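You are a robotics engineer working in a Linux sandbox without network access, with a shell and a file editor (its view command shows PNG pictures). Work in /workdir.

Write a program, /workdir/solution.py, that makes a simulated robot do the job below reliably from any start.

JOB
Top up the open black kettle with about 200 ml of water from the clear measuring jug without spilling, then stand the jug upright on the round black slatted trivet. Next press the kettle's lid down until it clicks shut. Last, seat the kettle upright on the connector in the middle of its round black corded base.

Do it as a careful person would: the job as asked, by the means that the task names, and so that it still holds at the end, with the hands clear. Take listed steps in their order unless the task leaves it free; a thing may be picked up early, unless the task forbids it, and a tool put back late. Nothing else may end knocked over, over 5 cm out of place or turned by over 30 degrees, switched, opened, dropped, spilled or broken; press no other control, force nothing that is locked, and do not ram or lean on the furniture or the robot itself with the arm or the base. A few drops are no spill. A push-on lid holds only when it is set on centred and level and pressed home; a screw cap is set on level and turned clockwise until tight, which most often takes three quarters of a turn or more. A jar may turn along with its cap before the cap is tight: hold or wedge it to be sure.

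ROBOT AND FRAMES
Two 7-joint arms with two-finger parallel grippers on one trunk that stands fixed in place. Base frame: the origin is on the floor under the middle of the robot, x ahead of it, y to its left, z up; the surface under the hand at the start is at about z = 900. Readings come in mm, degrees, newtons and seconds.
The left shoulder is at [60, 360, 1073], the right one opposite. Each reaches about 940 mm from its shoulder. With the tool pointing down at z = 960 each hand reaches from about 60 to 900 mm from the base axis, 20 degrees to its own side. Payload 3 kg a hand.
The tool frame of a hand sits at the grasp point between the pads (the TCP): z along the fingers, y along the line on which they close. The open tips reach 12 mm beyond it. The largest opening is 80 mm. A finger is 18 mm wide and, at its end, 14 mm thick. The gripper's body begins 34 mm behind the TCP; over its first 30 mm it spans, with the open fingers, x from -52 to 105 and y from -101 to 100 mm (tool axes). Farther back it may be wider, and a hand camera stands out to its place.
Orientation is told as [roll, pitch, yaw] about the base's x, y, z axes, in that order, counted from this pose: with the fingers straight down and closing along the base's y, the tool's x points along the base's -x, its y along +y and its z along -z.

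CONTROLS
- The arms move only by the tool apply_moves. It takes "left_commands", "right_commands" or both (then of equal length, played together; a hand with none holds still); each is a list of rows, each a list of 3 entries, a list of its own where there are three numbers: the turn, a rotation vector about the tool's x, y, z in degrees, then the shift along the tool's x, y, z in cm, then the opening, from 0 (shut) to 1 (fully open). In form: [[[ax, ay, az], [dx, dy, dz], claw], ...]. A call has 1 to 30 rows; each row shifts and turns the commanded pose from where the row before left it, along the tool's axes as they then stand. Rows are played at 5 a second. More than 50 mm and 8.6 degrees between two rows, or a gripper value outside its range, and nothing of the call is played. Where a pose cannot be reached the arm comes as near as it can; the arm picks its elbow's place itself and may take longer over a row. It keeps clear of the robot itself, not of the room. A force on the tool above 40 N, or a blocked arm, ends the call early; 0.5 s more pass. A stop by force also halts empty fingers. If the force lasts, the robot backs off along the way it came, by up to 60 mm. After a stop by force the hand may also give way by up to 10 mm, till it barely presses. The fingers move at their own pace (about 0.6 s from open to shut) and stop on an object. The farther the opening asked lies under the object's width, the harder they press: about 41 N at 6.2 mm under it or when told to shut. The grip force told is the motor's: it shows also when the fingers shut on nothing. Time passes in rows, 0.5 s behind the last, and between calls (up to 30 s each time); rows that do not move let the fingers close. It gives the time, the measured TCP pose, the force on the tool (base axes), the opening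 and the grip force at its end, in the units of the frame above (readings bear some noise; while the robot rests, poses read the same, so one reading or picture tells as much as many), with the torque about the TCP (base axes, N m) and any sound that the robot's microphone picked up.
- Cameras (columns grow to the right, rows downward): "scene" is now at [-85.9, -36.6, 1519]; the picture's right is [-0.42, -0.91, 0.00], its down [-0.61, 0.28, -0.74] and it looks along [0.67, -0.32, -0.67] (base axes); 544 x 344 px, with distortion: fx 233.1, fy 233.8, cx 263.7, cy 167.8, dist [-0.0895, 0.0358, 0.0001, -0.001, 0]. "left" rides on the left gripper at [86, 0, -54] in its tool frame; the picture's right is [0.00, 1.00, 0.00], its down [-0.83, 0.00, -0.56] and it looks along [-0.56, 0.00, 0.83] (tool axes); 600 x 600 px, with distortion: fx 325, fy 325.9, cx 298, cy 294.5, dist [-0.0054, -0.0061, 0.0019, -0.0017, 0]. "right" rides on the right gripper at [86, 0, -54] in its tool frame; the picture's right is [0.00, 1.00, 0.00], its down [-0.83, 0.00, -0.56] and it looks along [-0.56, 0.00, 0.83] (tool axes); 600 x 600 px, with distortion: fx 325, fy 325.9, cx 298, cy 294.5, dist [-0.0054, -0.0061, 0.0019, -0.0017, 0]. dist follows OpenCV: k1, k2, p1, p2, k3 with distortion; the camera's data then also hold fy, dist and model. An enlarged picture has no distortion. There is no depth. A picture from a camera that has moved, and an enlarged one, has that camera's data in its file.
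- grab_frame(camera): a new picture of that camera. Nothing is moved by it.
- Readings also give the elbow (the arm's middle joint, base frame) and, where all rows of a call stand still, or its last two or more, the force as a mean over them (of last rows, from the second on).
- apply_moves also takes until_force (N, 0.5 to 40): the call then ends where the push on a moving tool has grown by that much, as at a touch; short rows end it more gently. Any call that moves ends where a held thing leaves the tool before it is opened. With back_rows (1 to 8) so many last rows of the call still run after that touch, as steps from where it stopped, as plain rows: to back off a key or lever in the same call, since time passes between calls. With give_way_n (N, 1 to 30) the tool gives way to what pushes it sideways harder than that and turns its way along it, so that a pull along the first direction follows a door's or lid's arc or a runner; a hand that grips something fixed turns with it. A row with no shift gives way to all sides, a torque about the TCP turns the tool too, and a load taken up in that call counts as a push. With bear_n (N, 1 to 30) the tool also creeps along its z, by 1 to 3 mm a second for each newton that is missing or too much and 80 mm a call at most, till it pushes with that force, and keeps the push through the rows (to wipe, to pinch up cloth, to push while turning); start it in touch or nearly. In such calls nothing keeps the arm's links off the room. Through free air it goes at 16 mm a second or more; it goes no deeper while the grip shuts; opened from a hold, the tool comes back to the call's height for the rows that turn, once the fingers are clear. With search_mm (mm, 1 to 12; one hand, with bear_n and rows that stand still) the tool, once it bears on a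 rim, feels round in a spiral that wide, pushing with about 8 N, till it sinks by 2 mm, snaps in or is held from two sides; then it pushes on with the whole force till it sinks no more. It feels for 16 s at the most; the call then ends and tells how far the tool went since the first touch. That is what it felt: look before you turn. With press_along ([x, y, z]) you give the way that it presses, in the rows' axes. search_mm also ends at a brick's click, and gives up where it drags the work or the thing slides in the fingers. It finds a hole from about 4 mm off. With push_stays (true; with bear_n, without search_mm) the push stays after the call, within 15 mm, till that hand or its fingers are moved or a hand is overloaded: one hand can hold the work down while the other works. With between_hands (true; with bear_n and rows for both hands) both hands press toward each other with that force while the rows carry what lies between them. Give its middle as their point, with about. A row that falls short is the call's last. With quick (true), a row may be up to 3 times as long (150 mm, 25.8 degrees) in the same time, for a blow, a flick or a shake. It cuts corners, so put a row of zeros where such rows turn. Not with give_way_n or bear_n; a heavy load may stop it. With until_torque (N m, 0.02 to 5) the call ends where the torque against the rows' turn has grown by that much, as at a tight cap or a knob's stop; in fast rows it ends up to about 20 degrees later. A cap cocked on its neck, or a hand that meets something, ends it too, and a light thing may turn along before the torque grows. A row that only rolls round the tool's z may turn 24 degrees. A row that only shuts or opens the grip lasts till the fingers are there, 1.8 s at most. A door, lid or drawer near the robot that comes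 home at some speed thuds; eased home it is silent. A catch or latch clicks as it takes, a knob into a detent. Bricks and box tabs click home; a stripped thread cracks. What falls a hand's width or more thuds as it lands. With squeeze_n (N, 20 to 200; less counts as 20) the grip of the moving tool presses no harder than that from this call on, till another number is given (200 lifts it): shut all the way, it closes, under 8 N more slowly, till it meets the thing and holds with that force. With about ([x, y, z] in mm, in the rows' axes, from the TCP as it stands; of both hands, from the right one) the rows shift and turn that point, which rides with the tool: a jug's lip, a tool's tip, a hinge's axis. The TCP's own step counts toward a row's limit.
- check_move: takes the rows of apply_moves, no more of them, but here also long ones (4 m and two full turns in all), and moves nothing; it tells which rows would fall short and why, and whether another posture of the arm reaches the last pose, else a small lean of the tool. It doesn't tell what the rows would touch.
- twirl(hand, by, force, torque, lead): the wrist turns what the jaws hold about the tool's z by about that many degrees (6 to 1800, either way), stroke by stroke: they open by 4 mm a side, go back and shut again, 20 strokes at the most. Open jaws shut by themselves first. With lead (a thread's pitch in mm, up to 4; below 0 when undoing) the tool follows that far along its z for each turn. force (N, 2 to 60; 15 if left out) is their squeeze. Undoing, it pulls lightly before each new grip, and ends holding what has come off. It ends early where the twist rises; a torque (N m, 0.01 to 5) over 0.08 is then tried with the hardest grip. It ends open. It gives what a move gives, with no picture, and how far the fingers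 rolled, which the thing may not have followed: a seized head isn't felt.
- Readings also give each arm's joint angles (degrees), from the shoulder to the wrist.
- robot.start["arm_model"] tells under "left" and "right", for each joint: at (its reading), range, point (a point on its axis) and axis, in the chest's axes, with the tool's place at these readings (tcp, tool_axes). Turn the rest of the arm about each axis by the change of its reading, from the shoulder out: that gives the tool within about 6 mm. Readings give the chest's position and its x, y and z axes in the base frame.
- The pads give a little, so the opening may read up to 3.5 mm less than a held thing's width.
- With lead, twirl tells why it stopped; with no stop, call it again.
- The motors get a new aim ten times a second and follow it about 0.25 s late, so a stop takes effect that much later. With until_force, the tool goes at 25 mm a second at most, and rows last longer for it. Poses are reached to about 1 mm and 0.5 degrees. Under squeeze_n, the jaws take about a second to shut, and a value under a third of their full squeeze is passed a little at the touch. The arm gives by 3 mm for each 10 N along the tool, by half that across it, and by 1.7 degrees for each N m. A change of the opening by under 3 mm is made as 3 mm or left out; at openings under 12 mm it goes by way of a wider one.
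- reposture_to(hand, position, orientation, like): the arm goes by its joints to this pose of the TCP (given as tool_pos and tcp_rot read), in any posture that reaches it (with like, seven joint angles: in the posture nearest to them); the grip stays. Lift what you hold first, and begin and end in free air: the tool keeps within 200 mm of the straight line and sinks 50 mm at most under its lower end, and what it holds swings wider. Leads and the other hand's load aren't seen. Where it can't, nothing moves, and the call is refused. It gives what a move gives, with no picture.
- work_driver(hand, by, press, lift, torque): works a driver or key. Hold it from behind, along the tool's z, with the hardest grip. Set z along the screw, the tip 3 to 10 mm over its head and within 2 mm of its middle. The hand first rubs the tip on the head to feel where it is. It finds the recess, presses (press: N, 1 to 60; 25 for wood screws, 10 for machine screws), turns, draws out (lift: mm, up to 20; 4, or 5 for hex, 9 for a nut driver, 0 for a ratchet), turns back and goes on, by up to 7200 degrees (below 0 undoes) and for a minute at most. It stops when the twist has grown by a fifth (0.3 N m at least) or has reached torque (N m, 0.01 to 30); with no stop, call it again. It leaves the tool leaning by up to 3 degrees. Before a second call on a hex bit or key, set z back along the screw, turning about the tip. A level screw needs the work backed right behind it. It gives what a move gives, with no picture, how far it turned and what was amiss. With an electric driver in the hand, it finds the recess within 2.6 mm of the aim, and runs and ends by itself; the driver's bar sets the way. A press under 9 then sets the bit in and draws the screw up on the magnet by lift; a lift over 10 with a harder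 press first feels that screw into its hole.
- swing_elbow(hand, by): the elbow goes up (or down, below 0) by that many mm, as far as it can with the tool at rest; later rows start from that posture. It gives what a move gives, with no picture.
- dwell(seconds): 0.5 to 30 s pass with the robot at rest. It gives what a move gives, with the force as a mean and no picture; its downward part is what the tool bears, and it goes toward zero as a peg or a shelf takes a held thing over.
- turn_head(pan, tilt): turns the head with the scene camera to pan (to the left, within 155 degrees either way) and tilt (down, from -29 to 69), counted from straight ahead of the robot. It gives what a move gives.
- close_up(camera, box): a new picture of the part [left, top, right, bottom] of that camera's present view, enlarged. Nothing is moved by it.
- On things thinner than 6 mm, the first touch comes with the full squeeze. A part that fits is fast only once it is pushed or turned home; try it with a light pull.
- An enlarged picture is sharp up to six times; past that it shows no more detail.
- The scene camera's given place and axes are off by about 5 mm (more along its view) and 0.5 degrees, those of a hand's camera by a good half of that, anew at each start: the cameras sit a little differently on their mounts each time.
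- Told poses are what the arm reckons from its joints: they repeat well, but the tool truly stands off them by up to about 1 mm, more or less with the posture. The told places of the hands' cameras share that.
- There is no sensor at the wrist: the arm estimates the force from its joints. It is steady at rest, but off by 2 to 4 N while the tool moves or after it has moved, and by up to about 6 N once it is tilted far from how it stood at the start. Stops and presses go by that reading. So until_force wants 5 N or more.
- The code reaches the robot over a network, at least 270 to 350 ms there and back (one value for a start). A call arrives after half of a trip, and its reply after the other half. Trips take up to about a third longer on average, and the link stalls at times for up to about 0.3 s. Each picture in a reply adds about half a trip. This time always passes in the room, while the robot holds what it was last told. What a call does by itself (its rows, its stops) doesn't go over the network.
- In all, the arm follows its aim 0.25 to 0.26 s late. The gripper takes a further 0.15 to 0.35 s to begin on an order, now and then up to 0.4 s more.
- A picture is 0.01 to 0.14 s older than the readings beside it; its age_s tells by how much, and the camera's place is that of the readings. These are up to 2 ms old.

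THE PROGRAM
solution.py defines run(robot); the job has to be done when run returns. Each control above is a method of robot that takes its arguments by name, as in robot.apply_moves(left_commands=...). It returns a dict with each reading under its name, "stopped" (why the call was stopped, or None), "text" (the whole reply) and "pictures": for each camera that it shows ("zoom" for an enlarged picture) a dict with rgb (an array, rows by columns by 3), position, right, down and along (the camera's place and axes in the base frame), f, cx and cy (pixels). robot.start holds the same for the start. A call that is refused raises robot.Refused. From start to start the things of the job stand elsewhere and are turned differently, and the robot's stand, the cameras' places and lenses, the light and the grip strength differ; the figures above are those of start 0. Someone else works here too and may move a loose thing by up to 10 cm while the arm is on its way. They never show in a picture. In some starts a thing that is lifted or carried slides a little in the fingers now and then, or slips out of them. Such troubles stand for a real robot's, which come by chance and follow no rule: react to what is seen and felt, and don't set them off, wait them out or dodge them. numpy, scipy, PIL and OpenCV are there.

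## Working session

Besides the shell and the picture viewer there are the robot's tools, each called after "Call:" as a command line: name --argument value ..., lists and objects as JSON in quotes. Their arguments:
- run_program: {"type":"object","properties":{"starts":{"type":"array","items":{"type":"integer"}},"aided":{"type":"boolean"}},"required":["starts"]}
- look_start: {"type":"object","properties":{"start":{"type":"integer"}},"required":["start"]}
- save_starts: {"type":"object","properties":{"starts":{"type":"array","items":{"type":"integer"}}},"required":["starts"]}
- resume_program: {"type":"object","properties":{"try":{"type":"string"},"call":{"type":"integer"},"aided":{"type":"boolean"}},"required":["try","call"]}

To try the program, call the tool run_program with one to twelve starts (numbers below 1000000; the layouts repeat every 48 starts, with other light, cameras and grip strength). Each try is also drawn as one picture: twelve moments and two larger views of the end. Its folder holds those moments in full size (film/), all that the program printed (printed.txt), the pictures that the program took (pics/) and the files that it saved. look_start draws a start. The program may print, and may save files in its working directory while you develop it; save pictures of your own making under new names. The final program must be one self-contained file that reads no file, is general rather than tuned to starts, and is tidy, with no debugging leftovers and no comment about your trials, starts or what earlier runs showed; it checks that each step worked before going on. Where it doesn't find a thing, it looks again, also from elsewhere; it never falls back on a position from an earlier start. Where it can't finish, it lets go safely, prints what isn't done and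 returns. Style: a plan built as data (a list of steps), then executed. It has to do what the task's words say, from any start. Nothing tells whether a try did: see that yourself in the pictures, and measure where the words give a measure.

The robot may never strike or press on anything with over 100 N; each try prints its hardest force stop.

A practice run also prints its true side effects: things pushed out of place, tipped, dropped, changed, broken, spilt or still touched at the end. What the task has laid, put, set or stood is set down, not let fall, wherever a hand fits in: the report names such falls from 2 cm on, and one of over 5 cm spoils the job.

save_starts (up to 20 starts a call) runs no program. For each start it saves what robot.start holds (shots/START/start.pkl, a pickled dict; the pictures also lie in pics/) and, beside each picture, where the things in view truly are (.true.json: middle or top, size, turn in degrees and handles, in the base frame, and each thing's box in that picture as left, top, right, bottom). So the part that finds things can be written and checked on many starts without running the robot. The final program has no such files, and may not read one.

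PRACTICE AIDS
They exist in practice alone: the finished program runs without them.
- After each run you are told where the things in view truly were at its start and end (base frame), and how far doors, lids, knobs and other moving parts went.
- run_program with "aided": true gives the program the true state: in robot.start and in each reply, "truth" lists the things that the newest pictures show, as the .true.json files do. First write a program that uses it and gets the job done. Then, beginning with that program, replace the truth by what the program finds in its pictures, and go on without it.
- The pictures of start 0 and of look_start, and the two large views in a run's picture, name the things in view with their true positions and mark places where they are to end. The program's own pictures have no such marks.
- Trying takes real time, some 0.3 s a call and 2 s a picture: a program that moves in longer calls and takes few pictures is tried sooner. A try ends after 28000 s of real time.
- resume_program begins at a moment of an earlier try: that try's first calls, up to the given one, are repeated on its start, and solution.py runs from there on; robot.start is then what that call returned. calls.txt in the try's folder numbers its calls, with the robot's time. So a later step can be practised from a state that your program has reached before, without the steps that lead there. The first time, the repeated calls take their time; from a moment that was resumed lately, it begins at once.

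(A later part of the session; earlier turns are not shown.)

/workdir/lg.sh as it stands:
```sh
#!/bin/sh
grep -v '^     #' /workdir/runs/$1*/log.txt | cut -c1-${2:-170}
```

Call:
run_program --starts '[170,176,177,180,144,146,147,148,149,151,152,153]'

```text
start 170: the program ran to its end; ended at 503 s after 205 calls; force stops 0; side effects: none; picture: runs/039_start170/film.png
truly, at the start (base frame, mm): measuring jug middle [393.0, -302.0, 972.0], turned 103.0 degrees; kettle middle [522.0, 84.0, 998.0], turned -75.0 degrees; trivet top [661.0, -187.0, 918.0], turned -124.0 degrees; kettle lid middle [528.0, 63.0, 1156.0], turned to 81.8 degrees (shut 0.0, open 82.0); kettle base top [933.0, 326.0, 906.0], turned -45.0 degrees
truly, at the end (base frame, mm): measuring jug middle [660.0, -207.0, 990.0], turned -95.0 degrees; kettle middle [954.0, 260.0, 1021.0], turned -119.0 degrees; kettle lid middle [968.0, 284.0, 1122.0], turned to -0.0 degrees (shut 0.0, open 82.0); kettle base top [933.0, 326.0, 906.0], turned -45.0 degrees; tap spout middle [712.0, 590.0, 1172.0], turned to 0.0 degrees (shut 0.0, open 60.0); slotted turner middle [433.0, -620.0, 916.0], turned 0.0 degrees; whisk middle [390.0, -700.0, 926.0], turned 0.0 degrees; left zone key middle [574.0, -590.0, 905.0], slid to -0.0 (shut 0.0, open 2.0)
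truly, parts that move: kettle lid turns from 0 (shut) to 82 (open) degrees: 81.8 at the start, -0 to 81.8 on the way, -0 at the end; kettle switch turns from 0 (shut) to 14 (open) degrees: 0 at the start, 0 to 0 on the way, 0 at the end; hob power key slides from 0 (shut) to 2 (open) mm: -0 at the start, -0 to -0 on the way, -0 at the end; minus key slides from 0 (shut) to 2 (open) mm: -0 at the start, -0 to -0 on the way, -0 at the end; top drawer unit drawer slides from 0 (shut) to 635 (open) mm: 0 at the start, 0 to 0 on the way, 0 at the end; plus key slides from 0 (shut) to 2 (open) mm: -0 at the start, -0 to -0 on the way, -0 at the end; tap spout turns from 0 (shut) to 60 (open) degrees: 0 at the start, 0 to 0 on the way, 0 at the end; tap lever turns from 0 (shut) to 40 (open) degrees: 0 at the start, 0 to 0 on the way, 0 at the end
Poured about 202 ml.
Trouble while trying to seat the kettle on its base: the kettle stands off the middle of its base.
Trouble while trying to seat the kettle on its base: the left hand was stopped: stopped in row 9 (left hand): the held thing left the tool; the commanded pose is now the measured one.
Trouble while trying to seat the kettle on its base: the kettle is not where it was.
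Trouble while trying to seat the kettle on its base: the kettle is not where it was.
Trouble while trying to seat the kettle on its base: the kettle is not where it was.
Not done: seat the kettle on its base.

start 176: the program ran to its end; ended at 578 s after 208 calls; force stops 0; side effects: none; picture: runs/039_start176/film.png
truly, at the start (base frame, mm): measuring jug middle [332.0, -204.0, 972.0], turned -11.0 degrees; kettle middle [291.0, 92.0, 998.0], turned 16.0 degrees; trivet top [585.0, -183.0, 918.0], turned 11.0 degrees; kettle lid middle [312.0, 98.0, 1156.0], turned to 81.8 degrees (shut 0.0, open 82.0); kettle base top [657.0, 235.0, 917.0], turned -2.0 degrees
truly, at the end (base frame, mm): measuring jug middle [590.0, -200.0, 990.0], turned -77.0 degrees; kettle middle [631.0, 233.0, 1014.0], turned -172.0 degrees; kettle lid middle [658.0, 237.0, 1115.0], turned to -0.0 degrees (shut 0.0, open 82.0); tap spout middle [612.0, 640.0, 1172.0], turned to 0.0 degrees (shut 0.0, open 60.0); slotted turner middle [333.0, -570.0, 916.0], turned 0.0 degrees; whisk middle [290.0, -650.0, 926.0], turned 0.0 degrees; right zone key middle [474.0, -650.0, 905.0], slid to -0.0 (shut 0.0, open 2.0); left zone key middle [474.0, -540.0, 905.0], slid to -0.0 (shut 0.0, open 2.0); plus key middle [474.0, -475.0, 905.0], slid to -0.0 (shut 0.0, open 2.0)
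truly, parts that move: kettle lid turns from 0 (shut) to 82 (open) degrees: 81.8 at the start, -0 to 82 on the way, -0 at the end; hob power key slides from 0 (shut) to 2 (open) mm: -0 at the start, -0 to -0 on the way, -0 at the end; kettle switch turns from 0 (shut) to 14 (open) degrees: 0 at the start, 0 to 0 on the way, 0 at the end; minus key slides from 0 (shut) to 2 (open) mm: -0 at the start, -0 to -0 on the way, -0 at the end; plus key slides from 0 (shut) to 2 (open) mm: -0 at the start, -0 to -0 on the way, -0 at the end; top drawer unit drawer slides from 0 (shut) to 635 (open) mm: 0 at the start, 0 to 0 on the way, 0 at the end; left zone key slides from 0 (shut) to 2 (open) mm: -0 at the start, -0 to -0 on the way, -0 at the end; tap spout turns from 0 (shut) to 60 (open) degrees: 0 at the start, 0 to 0 on the way, 0 at the end
Trouble while trying to pour 200 ml from the jug into the kettle: apply_moves was refused: the controller broke the call off; the robot may have moved.
Poured about 202 ml.
Trouble while trying to seat the kettle on its base: the kettle stands off the middle of its base.
Done.

start 177: the program ran to its end; ended at 228 s after 90 calls; force stops 0; side effects: none; picture: runs/039_start177/film.png
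truly, at the start (base frame, mm): measuring jug middle [247.0, -100.0, 972.0], turned 61.0 degrees; kettle middle [267.0, 204.0, 998.0], turned -60.0 degrees; trivet top [494.0, -131.0, 918.0], turned -91.0 degrees; kettle lid middle [253.0, 229.0, 1099.0], turned to -0.0 degrees (shut 0.0, open 82.0); kettle base top [846.0, 293.0, 917.0], turned 46.0 degrees; tap spout middle [612.0, 640.0, 1172.0], turned to 0.0 degrees (shut 0.0, open 60.0); tap lever middle [690.0, 580.0, 972.0], turned to 0.0 degrees (shut 0.0, open 40.0)
truly, at the end (base frame, mm): measuring jug middle [247.0, -100.0, 972.0], turned 61.0 degrees; kettle middle [267.0, 204.0, 998.0], turned -59.0 degrees; trivet top [494.0, -131.0, 918.0], turned -91.0 degrees; kettle lid middle [279.0, 186.0, 1156.0], turned to 81.9 degrees (shut 0.0, open 82.0); kettle base top [846.0, 293.0, 917.0], turned 46.0 degrees; tap spout middle [612.0, 640.0, 1172.0], turned to 0.0 degrees (shut 0.0, open 60.0); slotted turner middle [333.0, -570.0, 916.0], turned 0.0 degrees; whisk middle [290.0, -650.0, 926.0], turned 0.0 degrees; right zone key middle [474.0, -650.0, 905.0], slid to -0.0 (shut 0.0, open 2.0); left zone key middle [474.0, -540.0, 905.0], slid to -0.0 (shut 0.0, open 2.0); plus key middle [474.0, -475.0, 905.0], slid to -0.0 (shut 0.0, open 2.0)
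truly, parts that move: kettle lid turns from 0 (shut) to 82 (open) degrees: -0 at the start, -0 to 82 on the way, 81.9 at the end; tap spout turns from 0 (shut) to 60 (open) degrees: 0 at the start, 0 to 0 on the way, 0 at the end; tap lever turns from 0 (shut) to 40 (open) degrees: 0 at the start, 0 to 0 on the way, 0 at the end; kettle switch turns from 0 (shut) to 14 (open) degrees: 0 at the start, 0 to 0 on the way, 0 at the end; top drawer unit drawer slides from 0 (shut) to 635 (open) mm: 0 at the start, 0 to 0 on the way, 0 at the end; left zone key slides from 0 (shut) to 2 (open) mm: -0 at the start, -0 to -0 on the way, -0 at the end; right zone key slides from 0 (shut) to 2 (open) mm: -0 at the start, -0 to -0 on the way, -0 at the end; hob power key slides from 0 (shut) to 2 (open) mm: -0 at the start, -0 to -0 on the way, -0 at the end
Trouble while trying to have the kettle's lid open: the lid does not come up.
Trouble while trying to have the kettle's lid open: the lid does not come up.
Trouble while trying to have the kettle's lid open: the lid does not come up.
Trouble while trying to have the kettle's lid open: the lid does not come up.
Trouble while trying to have the kettle's lid open: the lid does not come up.
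Not done: have the kettle's lid open; pour 200 ml from the jug into the kettle; stand the jug on the trivet; press the kettle's lid shut; seat the kettle on its base.

start 180: the program ran to its end; ended at 332 s after 127 calls; force stops 0; side effects: none; picture: runs/039_start180/film.png
truly, at the start (base frame, mm): measuring jug middle [300.0, -98.0, 972.0], turned 37.0 degrees; kettle middle [372.0, 130.0, 998.0], turned 170.0 degrees; trivet top [560.0, -154.0, 918.0], turned -124.0 degrees; kettle lid middle [351.0, 133.0, 1156.0], turned to 81.8 degrees (shut 0.0, open 82.0); kettle base top [848.0, 358.0, 917.0], turned 40.0 degrees; duck piece middle [664.0, -405.0, 924.0], turned -90.0 degrees; duck piece middle [634.0, -443.0, 924.0], turned -90.0 degrees; duck piece middle [695.0, -395.0, 925.0], turned -90.0 degrees; duck piece middle [656.0, -441.0, 920.0], turned -90.0 degrees; duck piece middle [671.0, -432.0, 920.0], turned -90.0 degrees; hob power key middle [474.0, -390.0, 905.0], slid to -0.0 (shut 0.0, open 2.0); duck piece middle [651.0, -504.0, 919.0], turned -90.0 degrees; minus key middle [474.0, -435.0, 905.0], slid to -0.0 (shut 0.0, open 2.0); duck piece middle [689.0, -475.0, 919.0], turned -90.0 degrees; duck piece middle [630.0, -533.0, 921.0], turned -90.0 degrees; plus key middle [474.0, -475.0, 905.0], slid to -0.0 (shut 0.0, open 2.0)
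truly, at the end (base frame, mm): measuring jug middle [555.0, -167.0, 990.0], turned -96.0 degrees; kettle middle [818.0, 361.0, 1014.0], turned -177.0 degrees; kettle lid middle [846.0, 362.0, 1115.0], turned to -0.0 degrees (shut 0.0, open 82.0); tap spout middle [612.0, 640.0, 1172.0], turned to 0.0 degrees (shut 0.0, open 60.0); slotted turner middle [333.0, -570.0, 916.0], turned 0.0 degrees; whisk middle [290.0, -650.0, 926.0], turned 0.0 degrees; right zone key middle [474.0, -650.0, 905.0], slid to -0.0 (shut 0.0, open 2.0); left zone key middle [474.0, -540.0, 905.0], slid to -0.0 (shut 0.0, open 2.0); plus key middle [474.0, -475.0, 905.0], slid to -0.0 (shut 0.0, open 2.0)
truly, parts that move: kettle lid turns from 0 (shut) to 82 (open) degrees: 81.8 at the start, -0 to 81.8 on the way, -0 at the end; hob power key slides from 0 (shut) to 2 (open) mm: -0 at the start, -0 to -0 on the way, -0 at the end; minus key slides from 0 (shut) to 2 (open) mm: -0 at the start, -0 to -0 on the way, -0 at the end; plus key slides from 0 (shut) to 2 (open) mm: -0 at the start, -0 to -0 on the way, -0 at the end; kettle switch turns from 0 (shut) to 14 (open) degrees: 0 at the start, 0 to 0 on the way, -0 at the end; top drawer unit drawer slides from 0 (shut) to 635 (open) mm: 0 at the start, 0 to 0 on the way, 0 at the end; second drawer unit drawer slides from 0 (shut) to 635 (open) mm: 0 at the start, 0 to 0 on the way, 0 at the end; left zone key slides from 0 (shut) to 2 (open) mm: -0 at the start, -0 to -0 on the way, -0 at the end
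Poured about 197 ml.
Done.

start 144: the program ran to its end; ended at 458 s after 171 calls; force stops 0; side effects: none; picture: runs/039_start144/film.png
truly, at the start (base frame, mm): measuring jug middle [377.0, -452.0, 972.0], turned -107.0 degrees; kettle middle [372.0, 40.0, 998.0], turned -48.0 degrees; trivet top [768.0, -304.0, 918.0], turned -91.0 degrees; kettle lid middle [387.0, 24.0, 1156.0], turned to 81.8 degrees (shut 0.0, open 82.0); kettle base top [804.0, 193.0, 917.0], turned 18.0 degrees
truly, at the end (base frame, mm): measuring jug middle [760.0, -292.0, 990.0], turned 125.0 degrees; kettle middle [773.0, 181.0, 1015.0], turned -160.0 degrees; kettle lid middle [798.0, 189.0, 1116.0], turned to -0.0 degrees (shut 0.0, open 82.0); tap spout middle [662.0, 540.0, 1172.0], turned to 0.0 degrees (shut 0.0, open 60.0); slotted turner middle [383.0, -670.0, 916.0], turned 0.0 degrees; whisk middle [340.0, -750.0, 926.0], turned 0.0 degrees; left zone key middle [524.0, -640.0, 905.0], slid to -0.0 (shut 0.0, open 2.0); plus key middle [524.0, -575.0, 905.0], slid to -0.0 (shut 0.0, open 2.0); minus key middle [524.0, -535.0, 905.0], slid to -0.0 (shut 0.0, open 2.0); hob power key middle [524.0, -490.0, 905.0], slid to -0.0 (shut 0.0, open 2.0); right zone key middle [524.0, -750.0, 905.0], slid to -0.0 (shut 0.0, open 2.0)
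truly, parts that move: kettle lid turns from 0 (shut) to 82 (open) degrees: 81.8 at the start, -0 to 81.9 on the way, -0 at the end; kettle switch turns from 0 (shut) to 14 (open) degrees: 0 at the start, 0 to 0 on the way, 0 at the end; top drawer unit drawer slides from 0 (shut) to 635 (open) mm: 0 at the start, 0 to 0 on the way, 0 at the end; tap spout turns from 0 (shut) to 60 (open) degrees: 0 at the start, 0 to 0 on the way, 0 at the end; minus key slides from 0 (shut) to 2 (open) mm: -0 at the start, -0 to -0 on the way, -0 at the end; plus key slides from 0 (shut) to 2 (open) mm: -0 at the start, -0 to -0 on the way, -0 at the end; hob power key slides from 0 (shut) to 2 (open) mm: -0 at the start, -0 to -0 on the way, -0 at the end; left zone key slides from 0 (shut) to 2 (open) mm: -0 at the start, -0 to -0 on the way, -0 at the end
Trouble while trying to pour 200 ml from the jug into the kettle: apply_moves was refused: the controller broke the call off; the robot may have moved.
Poured about 201 ml.
Done.

start 146: the program ran to its end; ended at 480 s after 195 calls; force stops 0; side effects: none; picture: runs/039_start146/film.png
truly, at the start (base frame, mm): measuring jug middle [425.0, -373.0, 972.0], turned 88.0 degrees; kettle middle [406.0, 174.0, 998.0], turned -146.0 degrees; trivet top [532.0, -110.0, 918.0], turned -74.0 degrees; kettle lid middle [388.0, 161.0, 1156.0], turned to 81.8 degrees (shut 0.0, open 82.0); kettle base top [887.0, 298.0, 917.0], turned -36.0 degrees; tap spout middle [662.0, 590.0, 1172.0], turned to 0.0 degrees (shut 0.0, open 60.0); hob power key middle [524.0, -440.0, 905.0], slid to -0.0 (shut 0.0, open 2.0); duck piece middle [714.0, -455.0, 924.0], turned -90.0 degrees; duck piece middle [684.0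, -493.0, 924.0], turned -90.0 degrees; minus key middle [524.0, -485.0, 905.0], slid to -0.0 (shut 0.0, open 2.0); duck piece middle [745.0, -445.0, 925.0], turned -90.0 degrees; duck piece middle [706.0, -491.0, 920.0], turned -90.0 degrees; duck piece middle [721.0, -482.0, 920.0], turned -90.0 degrees; plus key middle [524.0, -525.0, 905.0], slid to -0.0 (shut 0.0, open 2.0); duck piece middle [701.0, -554.0, 919.0], turned -90.0 degrees
truly, at the end (base frame, mm): measuring jug middle [521.0, -102.0, 990.0], turned 140.0 degrees; kettle middle [861.0, 306.0, 1014.0], turned 166.0 degrees; kettle lid middle [888.0, 299.0, 1115.0], turned to -0.0 degrees (shut 0.0, open 82.0); tap spout middle [662.0, 590.0, 1172.0], turned to 0.0 degrees (shut 0.0, open 60.0); slotted turner middle [383.0, -620.0, 916.0], turned 0.0 degrees; whisk middle [340.0, -700.0, 926.0], turned 0.0 degrees; left zone key middle [524.0, -590.0, 905.0], slid to -0.0 (shut 0.0, open 2.0); right zone key middle [524.0, -700.0, 905.0], slid to -0.0 (shut 0.0, open 2.0); plus key middle [524.0, -525.0, 905.0], slid to -0.0 (shut 0.0, open 2.0); minus key middle [524.0, -485.0, 905.0], slid to -0.0 (shut 0.0, open 2.0)
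truly, parts that move: kettle lid turns from 0 (shut) to 82 (open) degrees: 81.8 at the start, -0 to 81.8 on the way, -0 at the end; tap spout turns from 0 (shut) to 60 (open) degrees: 0 at the start, 0 to 0 on the way, 0 at the end; hob power key slides from 0 (shut) to 2 (open) mm: -0 at the start, -0 to -0 on the way, -0 at the end; minus key slides from 0 (shut) to 2 (open) mm: -0 at the start, -0 to -0 on the way, -0 at the end; plus key slides from 0 (shut) to 2 (open) mm: -0 at the start, -0 to -0 on the way, -0 at the end; top drawer unit drawer slides from 0 (shut) to 635 (open) mm: 0 at the start, 0 to 0 on the way, 0 at the end; left zone key slides from 0 (shut) to 2 (open) mm: -0 at the start, -0 to -0 on the way, -0 at the end; second drawer unit drawer slides from 0 (shut) to 635 (open) mm: 0 at the start, 0 to 0 on the way, 0 at the end
Trouble while trying to pour 200 ml from the jug into the kettle: no free way with the jug.
Trouble while trying to pour 200 ml from the jug into the kettle: no free way with the jug.
Trouble while trying to pour 200 ml from the jug into the kettle: no free way with the jug.
Trouble while trying to pour 200 ml from the jug into the kettle: the jug has slid in the fingers.
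Poured about 183 ml.
Done.

start 147: the program ran to its end; ended at 578 s after 241 calls; force stops 0; side effects: none; picture: runs/039_start147/film.png
truly, at the start (base frame, mm): measuring jug middle [279.0, -183.0, 972.0], turned 171.0 degrees; kettle middle [428.0, 90.0, 998.0], turned 43.0 degrees; trivet top [657.0, -240.0, 918.0], turned 177.0 degrees; kettle lid middle [444.0, 105.0, 1156.0], turned to 81.8 degrees (shut 0.0, open 82.0); kettle base top [830.0, 255.0, 917.0], turned 140.0 degrees; tap spout middle [612.0, 590.0, 1172.0], turned to 0.0 degrees (shut 0.0, open 60.0)
truly, at the end (base frame, mm): measuring jug middle [655.0, -224.0, 990.0], turned 93.0 degrees; kettle middle [774.0, 265.0, 1021.0], turned -172.0 degrees; kettle lid middle [801.0, 268.0, 1122.0], turned to -0.0 degrees (shut 0.0, open 82.0); tap spout middle [612.0, 590.0, 1172.0], turned to 0.0 degrees (shut 0.0, open 60.0); slotted turner middle [333.0, -620.0, 916.0], turned 0.0 degrees; whisk middle [290.0, -700.0, 926.0], turned 0.0 degrees; left zone key middle [474.0, -590.0, 905.0], slid to -0.0 (shut 0.0, open 2.0); right zone key middle [474.0, -700.0, 905.0], slid to -0.0 (shut 0.0, open 2.0); plus key middle [474.0, -525.0, 905.0], slid to -0.0 (shut 0.0, open 2.0); minus key middle [474.0, -485.0, 905.0], slid to -0.0 (shut 0.0, open 2.0); hob power key middle [474.0, -440.0, 905.0], slid to -0.0 (shut 0.0, open 2.0)
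truly, parts that move: kettle lid turns from 0 (shut) to 82 (open) degrees: 81.8 at the start, -0 to 81.8 on the way, -0 at the end; tap spout turns from 0 (shut) to 60 (open) degrees: 0 at the start, 0 to 0 on the way, 0 at the end; kettle switch turns from 0 (shut) to 14 (open) degrees: 0 at the start, 0 to 0 on the way, 0 at the end; top drawer unit drawer slides from 0 (shut) to 635 (open) mm: 0 at the start, 0 to 0 on the way, 0 at the end; hob power key slides from 0 (shut) to 2 (open) mm: -0 at the start, -0 to -0 on the way, -0 at the end; minus key slides from 0 (shut) to 2 (open) mm: -0 at the start, -0 to -0 on the way, -0 at the end; left zone key slides from 0 (shut) to 2 (open) mm: -0 at the start, -0 to -0 on the way, -0 at the end; right zone key slides from 0 (shut) to 2 (open) mm: -0 at the start, -0 to -0 on the way, -0 at the end
Poured about 197 ml.
Trouble while trying to seat the kettle on its base: the kettle does not sink onto the connector.
Trouble while trying to seat the kettle on its base: the kettle does not sink onto the connector.
Trouble while trying to seat the kettle on its base: the left hand was stopped: stopped in row 5 (left hand): the held thing left the tool; the commanded pose is now the measured one.
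Trouble while trying to seat the kettle on its base: the kettle is not where it was.
Trouble while trying to seat the kettle on its base: the kettle is not where it was.
Not done: seat the kettle on its base.

start 148: the program ran to its end; ended at 341 s after 125 calls; force stops 0; side effects: none; picture: runs/039_start148/film.png
truly, at the start (base frame, mm): measuring jug middle [371.0, -346.0, 972.0], turned -176.0 degrees; kettle middle [460.0, 153.0, 998.0], turned 69.0 degrees; trivet top [611.0, -226.0, 918.0], turned 112.0 degrees; kettle lid middle [467.0, 174.0, 1156.0], turned to 81.8 degrees (shut 0.0, open 82.0); kettle base top [755.0, 236.0, 917.0], turned -106.0 degrees
truly, at the end (base frame, mm): measuring jug middle [603.0, -241.0, 990.0], turned -117.0 degrees; kettle middle [728.0, 224.0, 1014.0], turned -157.0 degrees; kettle lid middle [754.0, 235.0, 1115.0], turned to -0.0 degrees (shut 0.0, open 82.0); tap spout middle [712.0, 590.0, 1172.0], turned to 0.0 degrees (shut 0.0, open 60.0); slotted turner middle [433.0, -620.0, 916.0], turned 0.0 degrees; whisk middle [390.0, -700.0, 926.0], turned 0.0 degrees; left zone key middle [574.0, -590.0, 905.0], slid to -0.0 (shut 0.0, open 2.0)
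truly, parts that move: kettle lid turns from 0 (shut) to 82 (open) degrees: 81.8 at the start, -0 to 81.8 on the way, -0 at the end; left zone key slides from 0 (shut) to 2 (open) mm: -0 at the start, -0 to -0 on the way, -0 at the end; hob power key slides from 0 (shut) to 2 (open) mm: -0 at the start, -0 to -0 on the way, -0 at the end; minus key slides from 0 (shut) to 2 (open) mm: -0 at the start, -0 to -0 on the way, -0 at the end; plus key slides from 0 (shut) to 2 (open) mm: -0 at the start, -0 to -0 on the way, -0 at the end; right zone key slides from 0 (shut) to 2 (open) mm: -0 at the start, -0 to -0 on the way, -0 at the end; top drawer unit drawer slides from 0 (shut) to 635 (open) mm: 0 at the start, 0 to 0 on the way, 0 at the end; kettle switch turns from 0 (shut) to 14 (open) degrees: 0 at the start, 0 to 0 on the way, 0 at the end
Poured about 200 ml.
Done.

start 149: the program ran to its end; ended at 549 s after 235 calls; force stops 0; side effects: none; picture: runs/039_start149/film.png
truly, at the start (base frame, mm): measuring jug middle [402.0, -338.0, 972.0], turned -21.0 degrees; kettle middle [500.0, 138.0, 998.0], turned -63.0 degrees; trivet top [703.0, -244.0, 918.0], turned 86.0 degrees; kettle lid middle [511.0, 119.0, 1156.0], turned to 81.8 degrees (shut 0.0, open 82.0); kettle base top [939.0, 284.0, 917.0], turned 93.0 degrees
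truly, at the end (base frame, mm): measuring jug middle [690.0, -236.0, 990.0], turned 137.0 degrees; kettle middle [957.0, 268.0, 1022.0], turned -83.0 degrees; kettle lid middle [951.0, 259.0, 1126.0], turned to -0.0 degrees (shut 0.0, open 82.0); kettle base top [942.0, 287.0, 917.0], turned 91.0 degrees; tap spout middle [712.0, 590.0, 1172.0], turned to 0.0 degrees (shut 0.0, open 60.0); slotted turner middle [433.0, -620.0, 916.0], turned 0.0 degrees; whisk middle [390.0, -700.0, 926.0], turned 0.0 degrees; left zone key middle [574.0, -590.0, 905.0], slid to -0.0 (shut 0.0, open 2.0)
truly, parts that move: kettle lid turns from 0 (shut) to 82 (open) degrees: 81.8 at the start, -0 to 81.8 on the way, -0 at the end; hob power key slides from 0 (shut) to 2 (open) mm: -0 at the start, -0 to -0 on the way, -0 at the end; minus key slides from 0 (shut) to 2 (open) mm: -0 at the start, -0 to -0 on the way, -0 at the end; plus key slides from 0 (shut) to 2 (open) mm: -0 at the start, -0 to -0 on the way, -0 at the end; left zone key slides from 0 (shut) to 2 (open) mm: -0 at the start, -0 to -0 on the way, -0 at the end; tap spout turns from 0 (shut) to 60 (open) degrees: 0 at the start, 0 to 0 on the way, 0 at the end; kettle switch turns from 0 (shut) to 14 (open) degrees: 0 at the start, 0 to 0 on the way, -0 at the end; tap lever turns from 0 (shut) to 40 (open) degrees: 0 at the start, 0 to 0 on the way, 0 at the end
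Trouble while trying to pour 200 ml from the jug into the kettle: no free way with the jug.
Trouble while trying to pour 200 ml from the jug into the kettle: no free way with the jug.
Trouble while trying to pour 200 ml from the jug into the kettle: no free way with the jug.
Poured about 204 ml.
Trouble while trying to seat the kettle on its base: the kettle stands off the middle of its base.
Trouble while trying to seat the kettle on its base: the kettle stands off the middle of its base.
Trouble while trying to seat the kettle on its base: it is out of reach.
Trouble while trying to seat the kettle on its base: it is out of reach.
Trouble while trying to seat the kettle on its base: it is out of reach.
Not done: seat the kettle on its base.

start 151: the program ran to its end; ended at 340 s after 128 calls; force stops 0; side effects: none; picture: runs/039_start151/film.png
truly, at the start (base frame, mm): measuring jug middle [391.0, -209.0, 972.0], turned 122.0 degrees; kettle middle [450.0, 172.0, 998.0], turned 161.0 degrees; trivet top [673.0, -143.0, 918.0], turned 13.0 degrees; kettle lid middle [430.0, 179.0, 1156.0], turned to 81.8 degrees (shut 0.0, open 82.0); kettle base top [766.0, 294.0, 917.0], turned 18.0 degrees
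truly, at the end (base frame, mm): measuring jug middle [670.0, -157.0, 990.0], turned -90.0 degrees; kettle middle [732.0, 297.0, 1014.0], turned 173.0 degrees; kettle lid middle [760.0, 293.0, 1115.0], turned to -0.0 degrees (shut 0.0, open 82.0); tap spout middle [712.0, 640.0, 1172.0], turned to 0.0 degrees (shut 0.0, open 60.0); whisk middle [390.0, -650.0, 926.0], turned 0.0 degrees; slotted turner middle [433.0, -570.0, 916.0], turned 0.0 degrees; right zone key middle [574.0, -650.0, 905.0], slid to -0.0 (shut 0.0, open 2.0)
truly, parts that move: kettle lid turns from 0 (shut) to 82 (open) degrees: 81.8 at the start, -0 to 81.8 on the way, -0 at the end; hob power key slides from 0 (shut) to 2 (open) mm: -0 at the start, -0 to -0 on the way, -0 at the end; minus key slides from 0 (shut) to 2 (open) mm: -0 at the start, -0 to -0 on the way, -0 at the end; plus key slides from 0 (shut) to 2 (open) mm: -0 at the start, -0 to -0 on the way, -0 at the end; top drawer unit drawer slides from 0 (shut) to 635 (open) mm: 0 at the start, 0 to 0 on the way, 0 at the end; left zone key slides from 0 (shut) to 2 (open) mm: -0 at the start, -0 to -0 on the way, -0 at the end; kettle switch turns from 0 (shut) to 14 (open) degrees: 0 at the start, 0 to 0 on the way, 0 at the end; second drawer unit drawer slides from 0 (shut) to 635 (open) mm: 0 at the start, 0 to 0 on the way, 0 at the end
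Poured about 203 ml.
Done.

start 152: the program ran to its end; ended at 414 s after 158 calls; force stops 0; side effects: none; picture: runs/039_start152/film.png
truly, at the start (base frame, mm): measuring jug middle [403.0, -456.0, 972.0], turned -109.0 degrees; kettle middle [462.0, 95.0, 998.0], turned -5.0 degrees; trivet top [493.0, -216.0, 918.0], turned 67.0 degrees; kettle lid middle [484.0, 94.0, 1156.0], turned to 81.8 degrees (shut 0.0, open 82.0); kettle base top [729.0, 237.0, 917.0], turned 8.0 degrees
truly, at the end (base frame, mm): measuring jug middle [484.0, -202.0, 990.0], turned 126.0 degrees; kettle middle [701.0, 224.0, 1014.0], turned -157.0 degrees; kettle lid middle [727.0, 235.0, 1115.0], turned to -0.0 degrees (shut 0.0, open 82.0); tap spout middle [662.0, 590.0, 1172.0], turned to 0.0 degrees (shut 0.0, open 60.0); slotted turner middle [383.0, -620.0, 916.0], turned 0.0 degrees; whisk middle [340.0, -700.0, 926.0], turned 0.0 degrees; left zone key middle [524.0, -590.0, 905.0], slid to -0.0 (shut 0.0, open 2.0); right zone key middle [524.0, -700.0, 905.0], slid to -0.0 (shut 0.0, open 2.0); plus key middle [524.0, -525.0, 905.0], slid to -0.0 (shut 0.0, open 2.0); minus key middle [524.0, -485.0, 905.0], slid to -0.0 (shut 0.0, open 2.0)
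truly, parts that move: kettle lid turns from 0 (shut) to 82 (open) degrees: 81.8 at the start, -0 to 81.8 on the way, -0 at the end; hob power key slides from 0 (shut) to 2 (open) mm: -0 at the start, -0 to -0 on the way, -0 at the end; left zone key slides from 0 (shut) to 2 (open) mm: -0 at the start, -0 to -0 on the way, -0 at the end; right zone key slides from 0 (shut) to 2 (open) mm: -0 at the start, -0 to -0 on the way, -0 at the end; plus key slides from 0 (shut) to 2 (open) mm: -0 at the start, -0 to -0 on the way, -0 at the end; minus key slides from 0 (shut) to 2 (open) mm: -0 at the start, -0 to -0 on the way, -0 at the end; kettle switch turns from 0 (shut) to 14 (open) degrees: 0 at the start, 0 to 0 on the way, 0 at the end; tap spout turns from 0 (shut) to 60 (open) degrees: 0 at the start, 0 to 0 on the way, 0 at the end
Poured about 203 ml.
Done.

start 153: the program ran to its end; ended at 443 s after 169 calls; force stops 0; side effects: none; picture: runs/039_start153/film.png
truly, at the start (base frame, mm): measuring jug middle [346.0, -298.0, 972.0], turned -114.0 degrees; kettle middle [480.0, 34.0, 998.0], turned -87.0 degrees; trivet top [550.0, -262.0, 918.0], turned 88.0 degrees; kettle lid middle [481.0, 13.0, 1156.0], turned to 81.8 degrees (shut 0.0, open 82.0); kettle base top [771.0, 175.0, 917.0], turned 37.0 degrees
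truly, at the end (base frame, mm): measuring jug middle [563.0, -248.0, 990.0], turned 63.0 degrees; kettle middle [763.0, 143.0, 1014.0], turned -106.0 degrees; kettle lid middle [771.0, 169.0, 1115.0], turned to -0.0 degrees (shut 0.0, open 82.0); tap spout middle [662.0, 590.0, 1172.0], turned to 0.0 degrees (shut 0.0, open 60.0); slotted turner middle [383.0, -620.0, 916.0], turned 0.0 degrees; whisk middle [340.0, -700.0, 926.0], turned 0.0 degrees; left zone key middle [524.0, -590.0, 905.0], slid to -0.0 (shut 0.0, open 2.0); right zone key middle [524.0, -700.0, 905.0], slid to -0.0 (shut 0.0, open 2.0); plus key middle [524.0, -525.0, 905.0], slid to -0.0 (shut 0.0, open 2.0); minus key middle [524.0, -485.0, 905.0], slid to -0.0 (shut 0.0, open 2.0)
truly, parts that move: kettle lid turns from 0 (shut) to 82 (open) degrees: 81.8 at the start, -0 to 81.8 on the way, -0 at the end; left zone key slides from 0 (shut) to 2 (open) mm: -0 at the start, -0 to -0 on the way, -0 at the end; right zone key slides from 0 (shut) to 2 (open) mm: -0 at the start, -0 to -0 on the way, -0 at the end; plus key slides from 0 (shut) to 2 (open) mm: -0 at the start, -0 to -0 on the way, -0 at the end; minus key slides from 0 (shut) to 2 (open) mm: -0 at the start, -0 to -0 on the way, -0 at the end; kettle switch turns from 0 (shut) to 14 (open) degrees: 0 at the start, 0 to 0 on the way, 0 at the end; hob power key slides from 0 (shut) to 2 (open) mm: -0 at the start, -0 to -0 on the way, -0 at the end; top drawer unit drawer slides from 0 (shut) to 635 (open) mm: 0 at the start, 0 to 0 on the way, 0 at the end
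Trouble while trying to pour 200 ml from the jug into the kettle: the right hand was stopped: stopped in row 6 (right hand): the held thing left the tool; the commanded pose is now the measured one.
Trouble while trying to pour 200 ml from the jug into the kettle: the right hand was stopped: stopped in row 9 (right hand): the held thing left the tool; the commanded pose is now the measured one.
Poured about 193 ml.
Done.
```

```bash
cd /workdir; ./lg.sh 039_start147 190 | sed -n '/== seat/,$p' | grep -v 'posture off' | head -75
```

```text
== seat the kettle on its base t 250.6 call 87
  watch left base [ 722.  292. 1144.] 5.1s
  search base [830.7 253.8 899.6   0.6] 0.97 137 | [875.8 256.7 896.5   5.2] 0.38 118 err 
  watch right kettle [ 428. -121. 1194.] 0.4s
  search shut kettle [404.6  68.7  43. ] 0.75 463 | [404.9  68.9 -93. ] 0.56 425 err 
  confirmed kettle [404.6  68.6 900.   43.   -0. ] true None
  took kettle 23.9 27.8 F [0.9, -2.8, -6.5]
  advanced [404.1  68.3 902.6 102.5  -0.4] [-10. -38.  36. 146.  24.  68. -66.] w 23.9
  let go [403.   69.9 901.6 102.8   0.2] F [0.7, 0.5, -2.4] call 101
  watch left kettle [ 388.  162. 1263.] 3.7s
  search shut kettle [403.   69.3 102.6] 0.83 272 | [402.5  70.2 -44.9] 0.66 197 err 
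  slid ('kettle', 'left', [95.0, 0.0, 179.0], [0.0, 0.0, -1.0], 'ease 20.0 cost 0.5', [405.0, 69.0, 960.0, 102.0, 0.0]) to [404.7  68.9 900.  102.4   0. ] is [403.   69.3 900.  102.5   0. ]
  arranged ['kettle'] 94.2s ('kettle', 'left', [81.0, 0.0, 179.0], [-0.4, 0.9, 0.0], 'ease 10.7 cost 1.3', [782.0, 288.0, 916.0, 211.0, 0.0])
  watch right kettle [ 428. -121. 1194.] 0.5s
  search shut kettle [402.4  70.7 101.5] 0.69 323 | [ 404.1   73.  -116.2] 0.42 438 err 
  confirmed kettle [402.5  70.7 900.  101.5   0. ] true None
  took kettle 24.9 28.1 F [6.4, -4.4, -9.7]
  in_hand kettle [403.1  68.8 941.3 102.4  -0.5] roll 0.5 0.92 moved [-1.   0.1 -0.   0.4  0.1  1. ] true None
  watch right base [ 508.  -69. 1206.] 10.2s
   still base 0.97 63 by 1.4
  stays base True [830.7 253.8  -0. ] true None
  advanced [ 830.3  254.9  957.4 -149.5   -0.1] [ 40.  14. -35. 114. 138.  49. -50.] w 25.1
   still base 1.00 41 by 1.9
  stays base True [830.7 253.8  -0. ] true None
  in_hand kettle [ 830.   253.2  958.8 -148.8   -1. ] roll 0.7 0.73 moved [ 3.1  0.9 -0.   0.9  1.1  1.7] true None
  in_hand kettle [ 833.1  258.1  944.6 -148.5   -1.9] roll -1.0 0.74 moved [2.  1.2 0.  0.2 2.  2.1] true None
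   ! apply_moves stopped in row 11 (left hand): the force on the tool changed by as much as was asked; the commanded pose now lies on the row's line, as far along as the tool got []
  let go [ 831.   255.6  924.8 -148.4   -1.2] F [3.2, -3.1, -2.4] call 127
  set down over 8.8
  watch right kettle [ 770.   37. 1161.] 13.1s
  watch left kettle [ 613.  309. 1161.] 9.9s
  search shut kettle [827.3 253.4  20.8] 0.69 304 | [ 842.3  250.1 -146.4] 0.59 441 err 
  confirmed kettle [ 832.6  251.5  923.4 -149.2   -0.6] true None
  seated [ 1.  -2.8  7.4] lean 3.0 kettle [ 832.6  251.5  923.4 -149.2   -0.6] base [831.8 254.5 899.5] true None None
TROUBLE the kettle does not sink onto the connector call 135
== seat the kettle on its base t 375.1 call 142
  arranged ['kettle'] 0.3s ('kettle', 'left', [81.0, 0.0, 179.0], [-0.4, 0.9, 0.0], 'ease 18.9 cost 0.2', [783.0, 289.0, 916.0, -149.0, 0.0])
  watch right kettle [ 771.   54. 1204.] 11.1s
  search shut kettle [819.  241.9  19.9] 0.57 369 | [ 837.6  243.2 -151.2] 0.56 375 err 
  confirmed kettle [ 829.9  253.   924.2 -148.3    0.1] true None
  took kettle 25.4 28.0 F [4.5, -1.3, -9.9]
  in_hand kettle [ 822.7  234.   959.  -160.4    4.6] roll -3.7 0.69 moved [  2.6  10.2  -0.6  -4.2  -4.6 -12.2] true None
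  watch right base [ 744.   22. 1194.] 6.9s
   still base 1.00 47 by 1.7
  stays base True [831.8 254.5  -0. ] true None
  advanced [ 831.   253.6  956.  -160.3    0.1] [  9.  11.  -5. 118. 142.  53. -62.] w 25.9
   still base 1.00 53 by 1.9
  stays base True [831.8 254.5  -0. ] true None
  in_hand kettle [ 819.9  252.7  950.6 -160.2    4.4] roll -2.1 0.81 moved [  0.7  14.7  -1.1  -6.8  -8.6 -12.1] true None
  in_hand kettle [ 823.9  257.6  939.  -159.9    1.7] roll -2.1 0.82 moved [  0.5  14.9  -1.2  -8.7 -10.5 -11.9] true None
   ! apply_moves stopped in row 12 (left hand): the force on the tool changed by as much as was asked; the commanded pose now lies on the row's line, as far along as the tool got []
  let go [ 833.8  252.3  926.7 -160.1   -1.4] F [5.3, -2.2, -1.5] call 168
  set down over 10.7
  watch right kettle [ 766.   62. 1196.] 5.7s
  watch left kettle [ 614.  310. 1161.] 20.5s
  search shut kettle [ 826.2  259.9 -161.8] 0.83 499 | [822.  262.2  42.4] 0.61 297 err 
  confirmed kettle [ 826.2  259.9  926.4 -161.8   -5. ] true None
  seated [-5.4  4.  10.4] lean 6.7 kettle [ 826.2  259.9  926.4 -161.8   -5. ] base [831.9 256.1 899.5] true None None
TROUBLE the kettle does not sink onto the connector call 177
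== seat the kettle on its base t 456.6 call 184
  arranged ['kettle'] 0.9s ('kettle', 'left', [81.0, 0.0, 179.0], [-0.6, -0.8, -0.0], 'ease 15.5 cost 0.2', [814.0, 199.0, 916.0, -162.0, 0.0])
   ! refused reposture_to posture_to was refused: it found no way there; nothing moved right [ 5.5  2.  13.2 73.2 20.4 96.7 48.7] -> [11.5 31.4 18.4 53.3 36.1 66.9 88.5] [ 727.9   41.  1336.
  watch right kettle [ 731.   32. 1330.] 23.0s
  search shut kettle [814.5 266.   58. ] 0.48 313 | [ 815.5  267.1 -138.8] 0.48 304 err 
  confirmed kettle [ 826.2  257.8  926.9 -161.9   -4.6] true None
   ! apply_moves stopped in row 5 (left hand): the held thing left the tool; the commanded pose is now the measured one []
TROUBLE the left hand was stopped: stopped in row 5 (left hand): the held thing left the tool; the commanded pose is now the measured one call 198
  let go [ 826.4  257.6  944.3 -161.8   -4.5] F [4.3, -2.0, -1.3] call 198
== seat the kettle on its base t 502.2 call 206
  arranged ['kettle'] 0.9s ('kettle', 'left', [81.0, 0.0, 179.0], [-0.6, -0.8, -0.0], 'ease 15.7 cost 0.2', [814.0, 199.0, 916.0, -162.0, 0.0])
   ! refused reposture_to posture_to was refused: it found no way there; nothing moved right [-8.8  2.5 28.  73.6 16.2 95.5 47.1] -> [ 1.6 34.1 36.6 53.8 23.8 64.3 92.4] [ 728.3   40.9 1336.
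  watch right kettle [ 730.   32. 1330.] 22.6s
  search shut kettle [ 805.8  267.7 -171.3] 0.80 417 | [ 807.8  269.4 -136.4] 0.73 299 err 
TROUBLE the kettle is not where it was call 215
== seat the kettle on its base t 531.8 call 221
```

```bash
cd /workdir && ./lg.sh 039_start149 190 | grep -v 'posture off' | grep -v '^  search' | head -95
```

```text
== find the jug, the kettle, the trivet and the base t 0.0 call 0
  lid open 0.96 48
== have the kettle's lid open t 3.2 call 4
== pour 200 ml from the jug into the kettle t 3.2 call 4
  arranged ['jug', 'kettle'] 5.6s ('jug', 'right', [77.0, 0.0, 129.0], [-0.6, 0.0, -0.8], 'ease 4.9 cost 3.1', [663.0, -214.0, 950.0, 142.0, 0.0])
  confirmed jug [ 387.6 -333.   900.   -25.9   -0. ] true None
  water 303 0.34 in 170..600
  took jug 22.0 36.2 F [-0.6, 0.4, -4.6]
  in_hand jug [ 400.8 -338.1  932.4  -26.5    5.5] roll 0.1 0.89 moved [ 1.2  0.  -0.1 -0.  -5.3 -0. ] true None
TROUBLE no free way with the jug call 11
  let go [ 400.2 -337.6  904.6  -26.6   -1. ] F [2.6, -1.8, 5.0] call 12
== pour 200 ml from the jug into the kettle t 48.6 call 18
  arranged ['jug', 'kettle'] 2.3s ('jug', 'right', [77.0, 0.0, 129.0], [-0.6, 0.0, -0.8], 'ease 5.0 cost 2.7', [665.0, -211.0, 950.0, 137.0, 0.0])
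  confirmed jug [ 405.  -340.3  900.   -34.1   -0. ] true None
  took jug 22.0 36.0 F [-0.7, -1.1, -4.5]
  in_hand jug [ 411.  -344.   936.4  -34.2    2.4] roll -0.2 0.87 moved [ 1.2  0.  -0.7 -0.  -2.2  0. ] true None
TROUBLE no free way with the jug call 25
  let go [ 410.1 -342.7  901.4  -34.2   -0.4] F [0.2, -0.5, -0.6] call 26
== pour 200 ml from the jug into the kettle t 82.0 call 32
  arranged ['jug', 'kettle'] 1.5s ('jug', 'right', [77.0, 0.0, 129.0], [-0.6, 0.0, -0.8], 'ease 4.8 cost 2.8', [665.0, -211.0, 950.0, 137.0, 0.0])
  confirmed jug [ 411.8 -343.4  900.   -36.    -0. ] true None
  took jug 22.0 36.2 F [-0.2, -1.1, -4.5]
  in_hand jug [ 419.6 -348.3  934.5  -36.3    4.3] roll 0.2 0.86 moved [-1.1 -0.   0.2  0.  -4.2  0. ] true None
TROUBLE no free way with the jug call 39
  let go [ 417.9 -348.3  902.5  -36.3   -0.8] F [1.1, -0.7, 1.2] call 40
== pour 200 ml from the jug into the kettle t 113.5 call 46
  arranged ['jug', 'kettle'] 1.4s ('jug', 'right', [77.0, 0.0, 129.0], [-0.6, 0.0, -0.8], 'ease 5.1 cost 2.8', [665.0, -211.0, 950.0, 137.0, 0.0])
  confirmed jug [ 420.  -349.2  900.   -38.3   -0. ] true None
  took jug 21.7 36.1 F [-0.4, -1.0, -4.5]
  in_hand jug [ 448.8 -371.7  925.8  -38.5   14.9] roll -0.2 0.82 moved [  1.2  -0.    1.7   0.  -14.8  -0. ] true None
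  watch left kettle [ 448.  381. 1152.] 13.7s
   still open kettle 0.93 248 by 2.1
  stays kettle True [486.  164.3 -62.9] true None
  advanced [ 312.2  188.1 1103.7  177.    19.9] [ 45.   2.  32.  95. -31.  80. -95.] w 22.0
   still open kettle 0.94 254 by 1.8
  stays kettle True [486.  164.3 -62.9] true None
  in_hand jug [ 308.   188.3 1103.4  177.    21.9] roll 0.1 0.85 moved [  0.2  -0.    2.4  -0.  -16.8  -0. ] true None
  in_hand jug [ 302.   189.9 1103.3  177.3   44. ] roll -0.1 0.68 moved [  0.6  -0.    2.7  -0.  -16.8  -0. ] true None
  in_hand jug [ 303.2  190.2 1105.7  176.9   49.7] roll -0.0 0.70 moved [  0.7  -0.    2.1  -0.  -16.5  -0. ] true None
  in_hand jug [ 298.6  189.3 1140.   176.9   69.2] roll -0.0 0.83 moved [  1.4  -0.    1.7  -0.  -15.9  -0. ] true None
  in_hand jug [ 299.2  190.2 1147.3  177.6   73.1] roll -0.1 0.81 moved [  0.9  -0.    2.   -0.  -16.3  -0. ] true None
  advanced [ 420.9 -351.8  939.8   77.3   -0.1] [ 21.  -7.  10. 131. -34.  95. -38.] w 21.7
  in_hand jug [ 420.3 -354.3  939.8   77.3   -1.2] roll -0.3 0.67 moved [  1.2  -0.    0.3  -0.  -15.2  -0. ] true None
  water 71 0.22 in 0..333
== stand the jug on the trivet t 226.0 call 80
  watch left trivet [ 764.   98. 1043.] 24.1s
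   still trivet 0.95 81 by 0.2
  stays trivet True [ 702.7 -245.6   -0. ] true None
  advanced [ 702.4 -244.7  957.6  137.1    0.1] [ 18.   4.   8. 120. -63.  54. -73.] w 21.7
   still trivet 0.74 81 by 0.3
  stays trivet True [ 702.7 -245.6   -0. ] true None
  in_hand jug [ 701.9 -244.2  956.3  137.1    0.5] roll -0.1 0.76 moved [  1.1  -0.   -0.6  -0.  -15.6   0. ] true None
  in_hand jug [ 702.3 -244.5  943.6  137.1    0.5] roll -0.1 0.73 moved [  1.1  -0.   -0.2  -0.  -16.    0. ] true None
  let go [ 703.7 -246.8  918.3  137.    -1.1] F [1.5, -1.3, 4.3] call 91
  set down over 0.3
  confirmed jug [ 701.8 -245.4  918.   133.8   -0. ] true None
== press the kettle's lid shut t 259.3 call 95
  watch left kettle [ 443.  351. 1194.] 5.7s
  confirmed kettle [485.1 165.  900.  -62.8  -0. ] true None
   ! apply_moves None ['heard: click']
   ! apply_moves stopped in row 16 (right hand): the force on the tool changed by as much as was asked; the commanded pose now lies on the row's line, as far along as the tool got []
  let go  F [1.9, -0.7, -0.2] call 111
== seat the kettle on its base t 304.3 call 113
  watch left base [ 803.  374. 1251.] 9.1s
  arranged ['kettle'] 0.7s ('kettle', 'left', [81.0, 0.0, 179.0], [-0.4, 0.9, 0.0], 'ease 11.7 cost 0.9', [883.0, 279.0, 918.0, -111.0, 0.0])
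  watch right kettle [ 566.  -61. 1310.] 5.8s
  confirmed kettle [484.  165.2 900.  -61.8  -0. ] true None
  took kettle 24.7 35.9 F [-3.6, -6.7, -14.7]
  in_hand kettle [483.7 176.  945.6 -63.1  -4.2] roll 1.1 0.86 moved [ 2.  -0.4  0.   1.2  3.2 -1.4] true None
  watch right base [ 755. -154. 1174.] 14.7s
   still base 0.69 64 by 4.9
  stays base True [942.5 283.3   0. ] true None
  advanced [ 942.1  284.2  959.4 -111.1   -0.2] [  31.   46.  -34.   64. -135.   12. -108.] w 24.3
   still base 0.95 41 by 4.8
  stays base True [942.5 283.3   0. ] true None
  in_hand kettle [ 942.9  283.3  960.5 -109.6   -1. ] roll 0.9 0.75 moved [ 4.9 -0.7 -0.2  2.3  3.9  0.1] true None
  in_hand kettle [ 940.5  279.7  945.2 -107.1   -1.8] roll -0.6 0.71 moved [ 7.1 -0.8 -0.3  2.4  3.7  2.5] true None
   ! apply_moves stopped in row 13 (left hand): the force on the tool changed by as much as was asked; the commanded pose now lies on the row's line, as far along as the tool got []
  let go [ 943.3  284.4  925.6 -107.    -2.7] F [0.0, -6.8, -6.1] call 151
  set down over 7.3
  watch right kettle [ 808.  -39. 1185.] 7.5s
  watch left kettle [ 735.  242. 1182.] 7.6s
  confirmed kettle [945.2 291.4 928.1 -99.6  -6. ] true None
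  seated [2.8 6.9 9.4] lean 3.9 kettle [945.2 291.4 928.1 -99.6  -6. ] base [942.1 285.5 901.9] true None None
TROUBLE the kettle stands off the middle of its base call 157
== seat the kettle on its base t 411.9 call 165
  arranged ['kettle'] 0.3s ('kettle', 'left', [81.0, 0.0, 179.0], [-0.4, 0.9, 0.0], 'ease 12.3 cost 0.3', [884.0, 270.0, 918.0, -100.0, 0.0])
   ! refused reposture_to posture_to was refused: it found no way there; nothing moved right [-12.  -12.3  33.9  90.1   8.3  83.   49.4] -> [-13.5   4.3  54.7  86.3   9.   39.9  94.4] [ 590.
  watch right kettle [ 761.   70. 1302.] 31.0s
  confirmed kettle [944.4 290.3 929.3 -99.   -5.6] true None
  took kettle 25.1 35.7 F [0.2, -5.8, -15.2]
  in_hand kettle [951.1 293.6 976.3 -98.3  -8.5] roll 1.1 0.65 moved [ 4.2  4.2 -0.1  0.8  2.4  0.7] true None
  watch right base [ 473.  114. 1124.] 23.0s
   still base 0.85 40 by 3.1
  stays base True [942.1 285.5   0. ] true None
```

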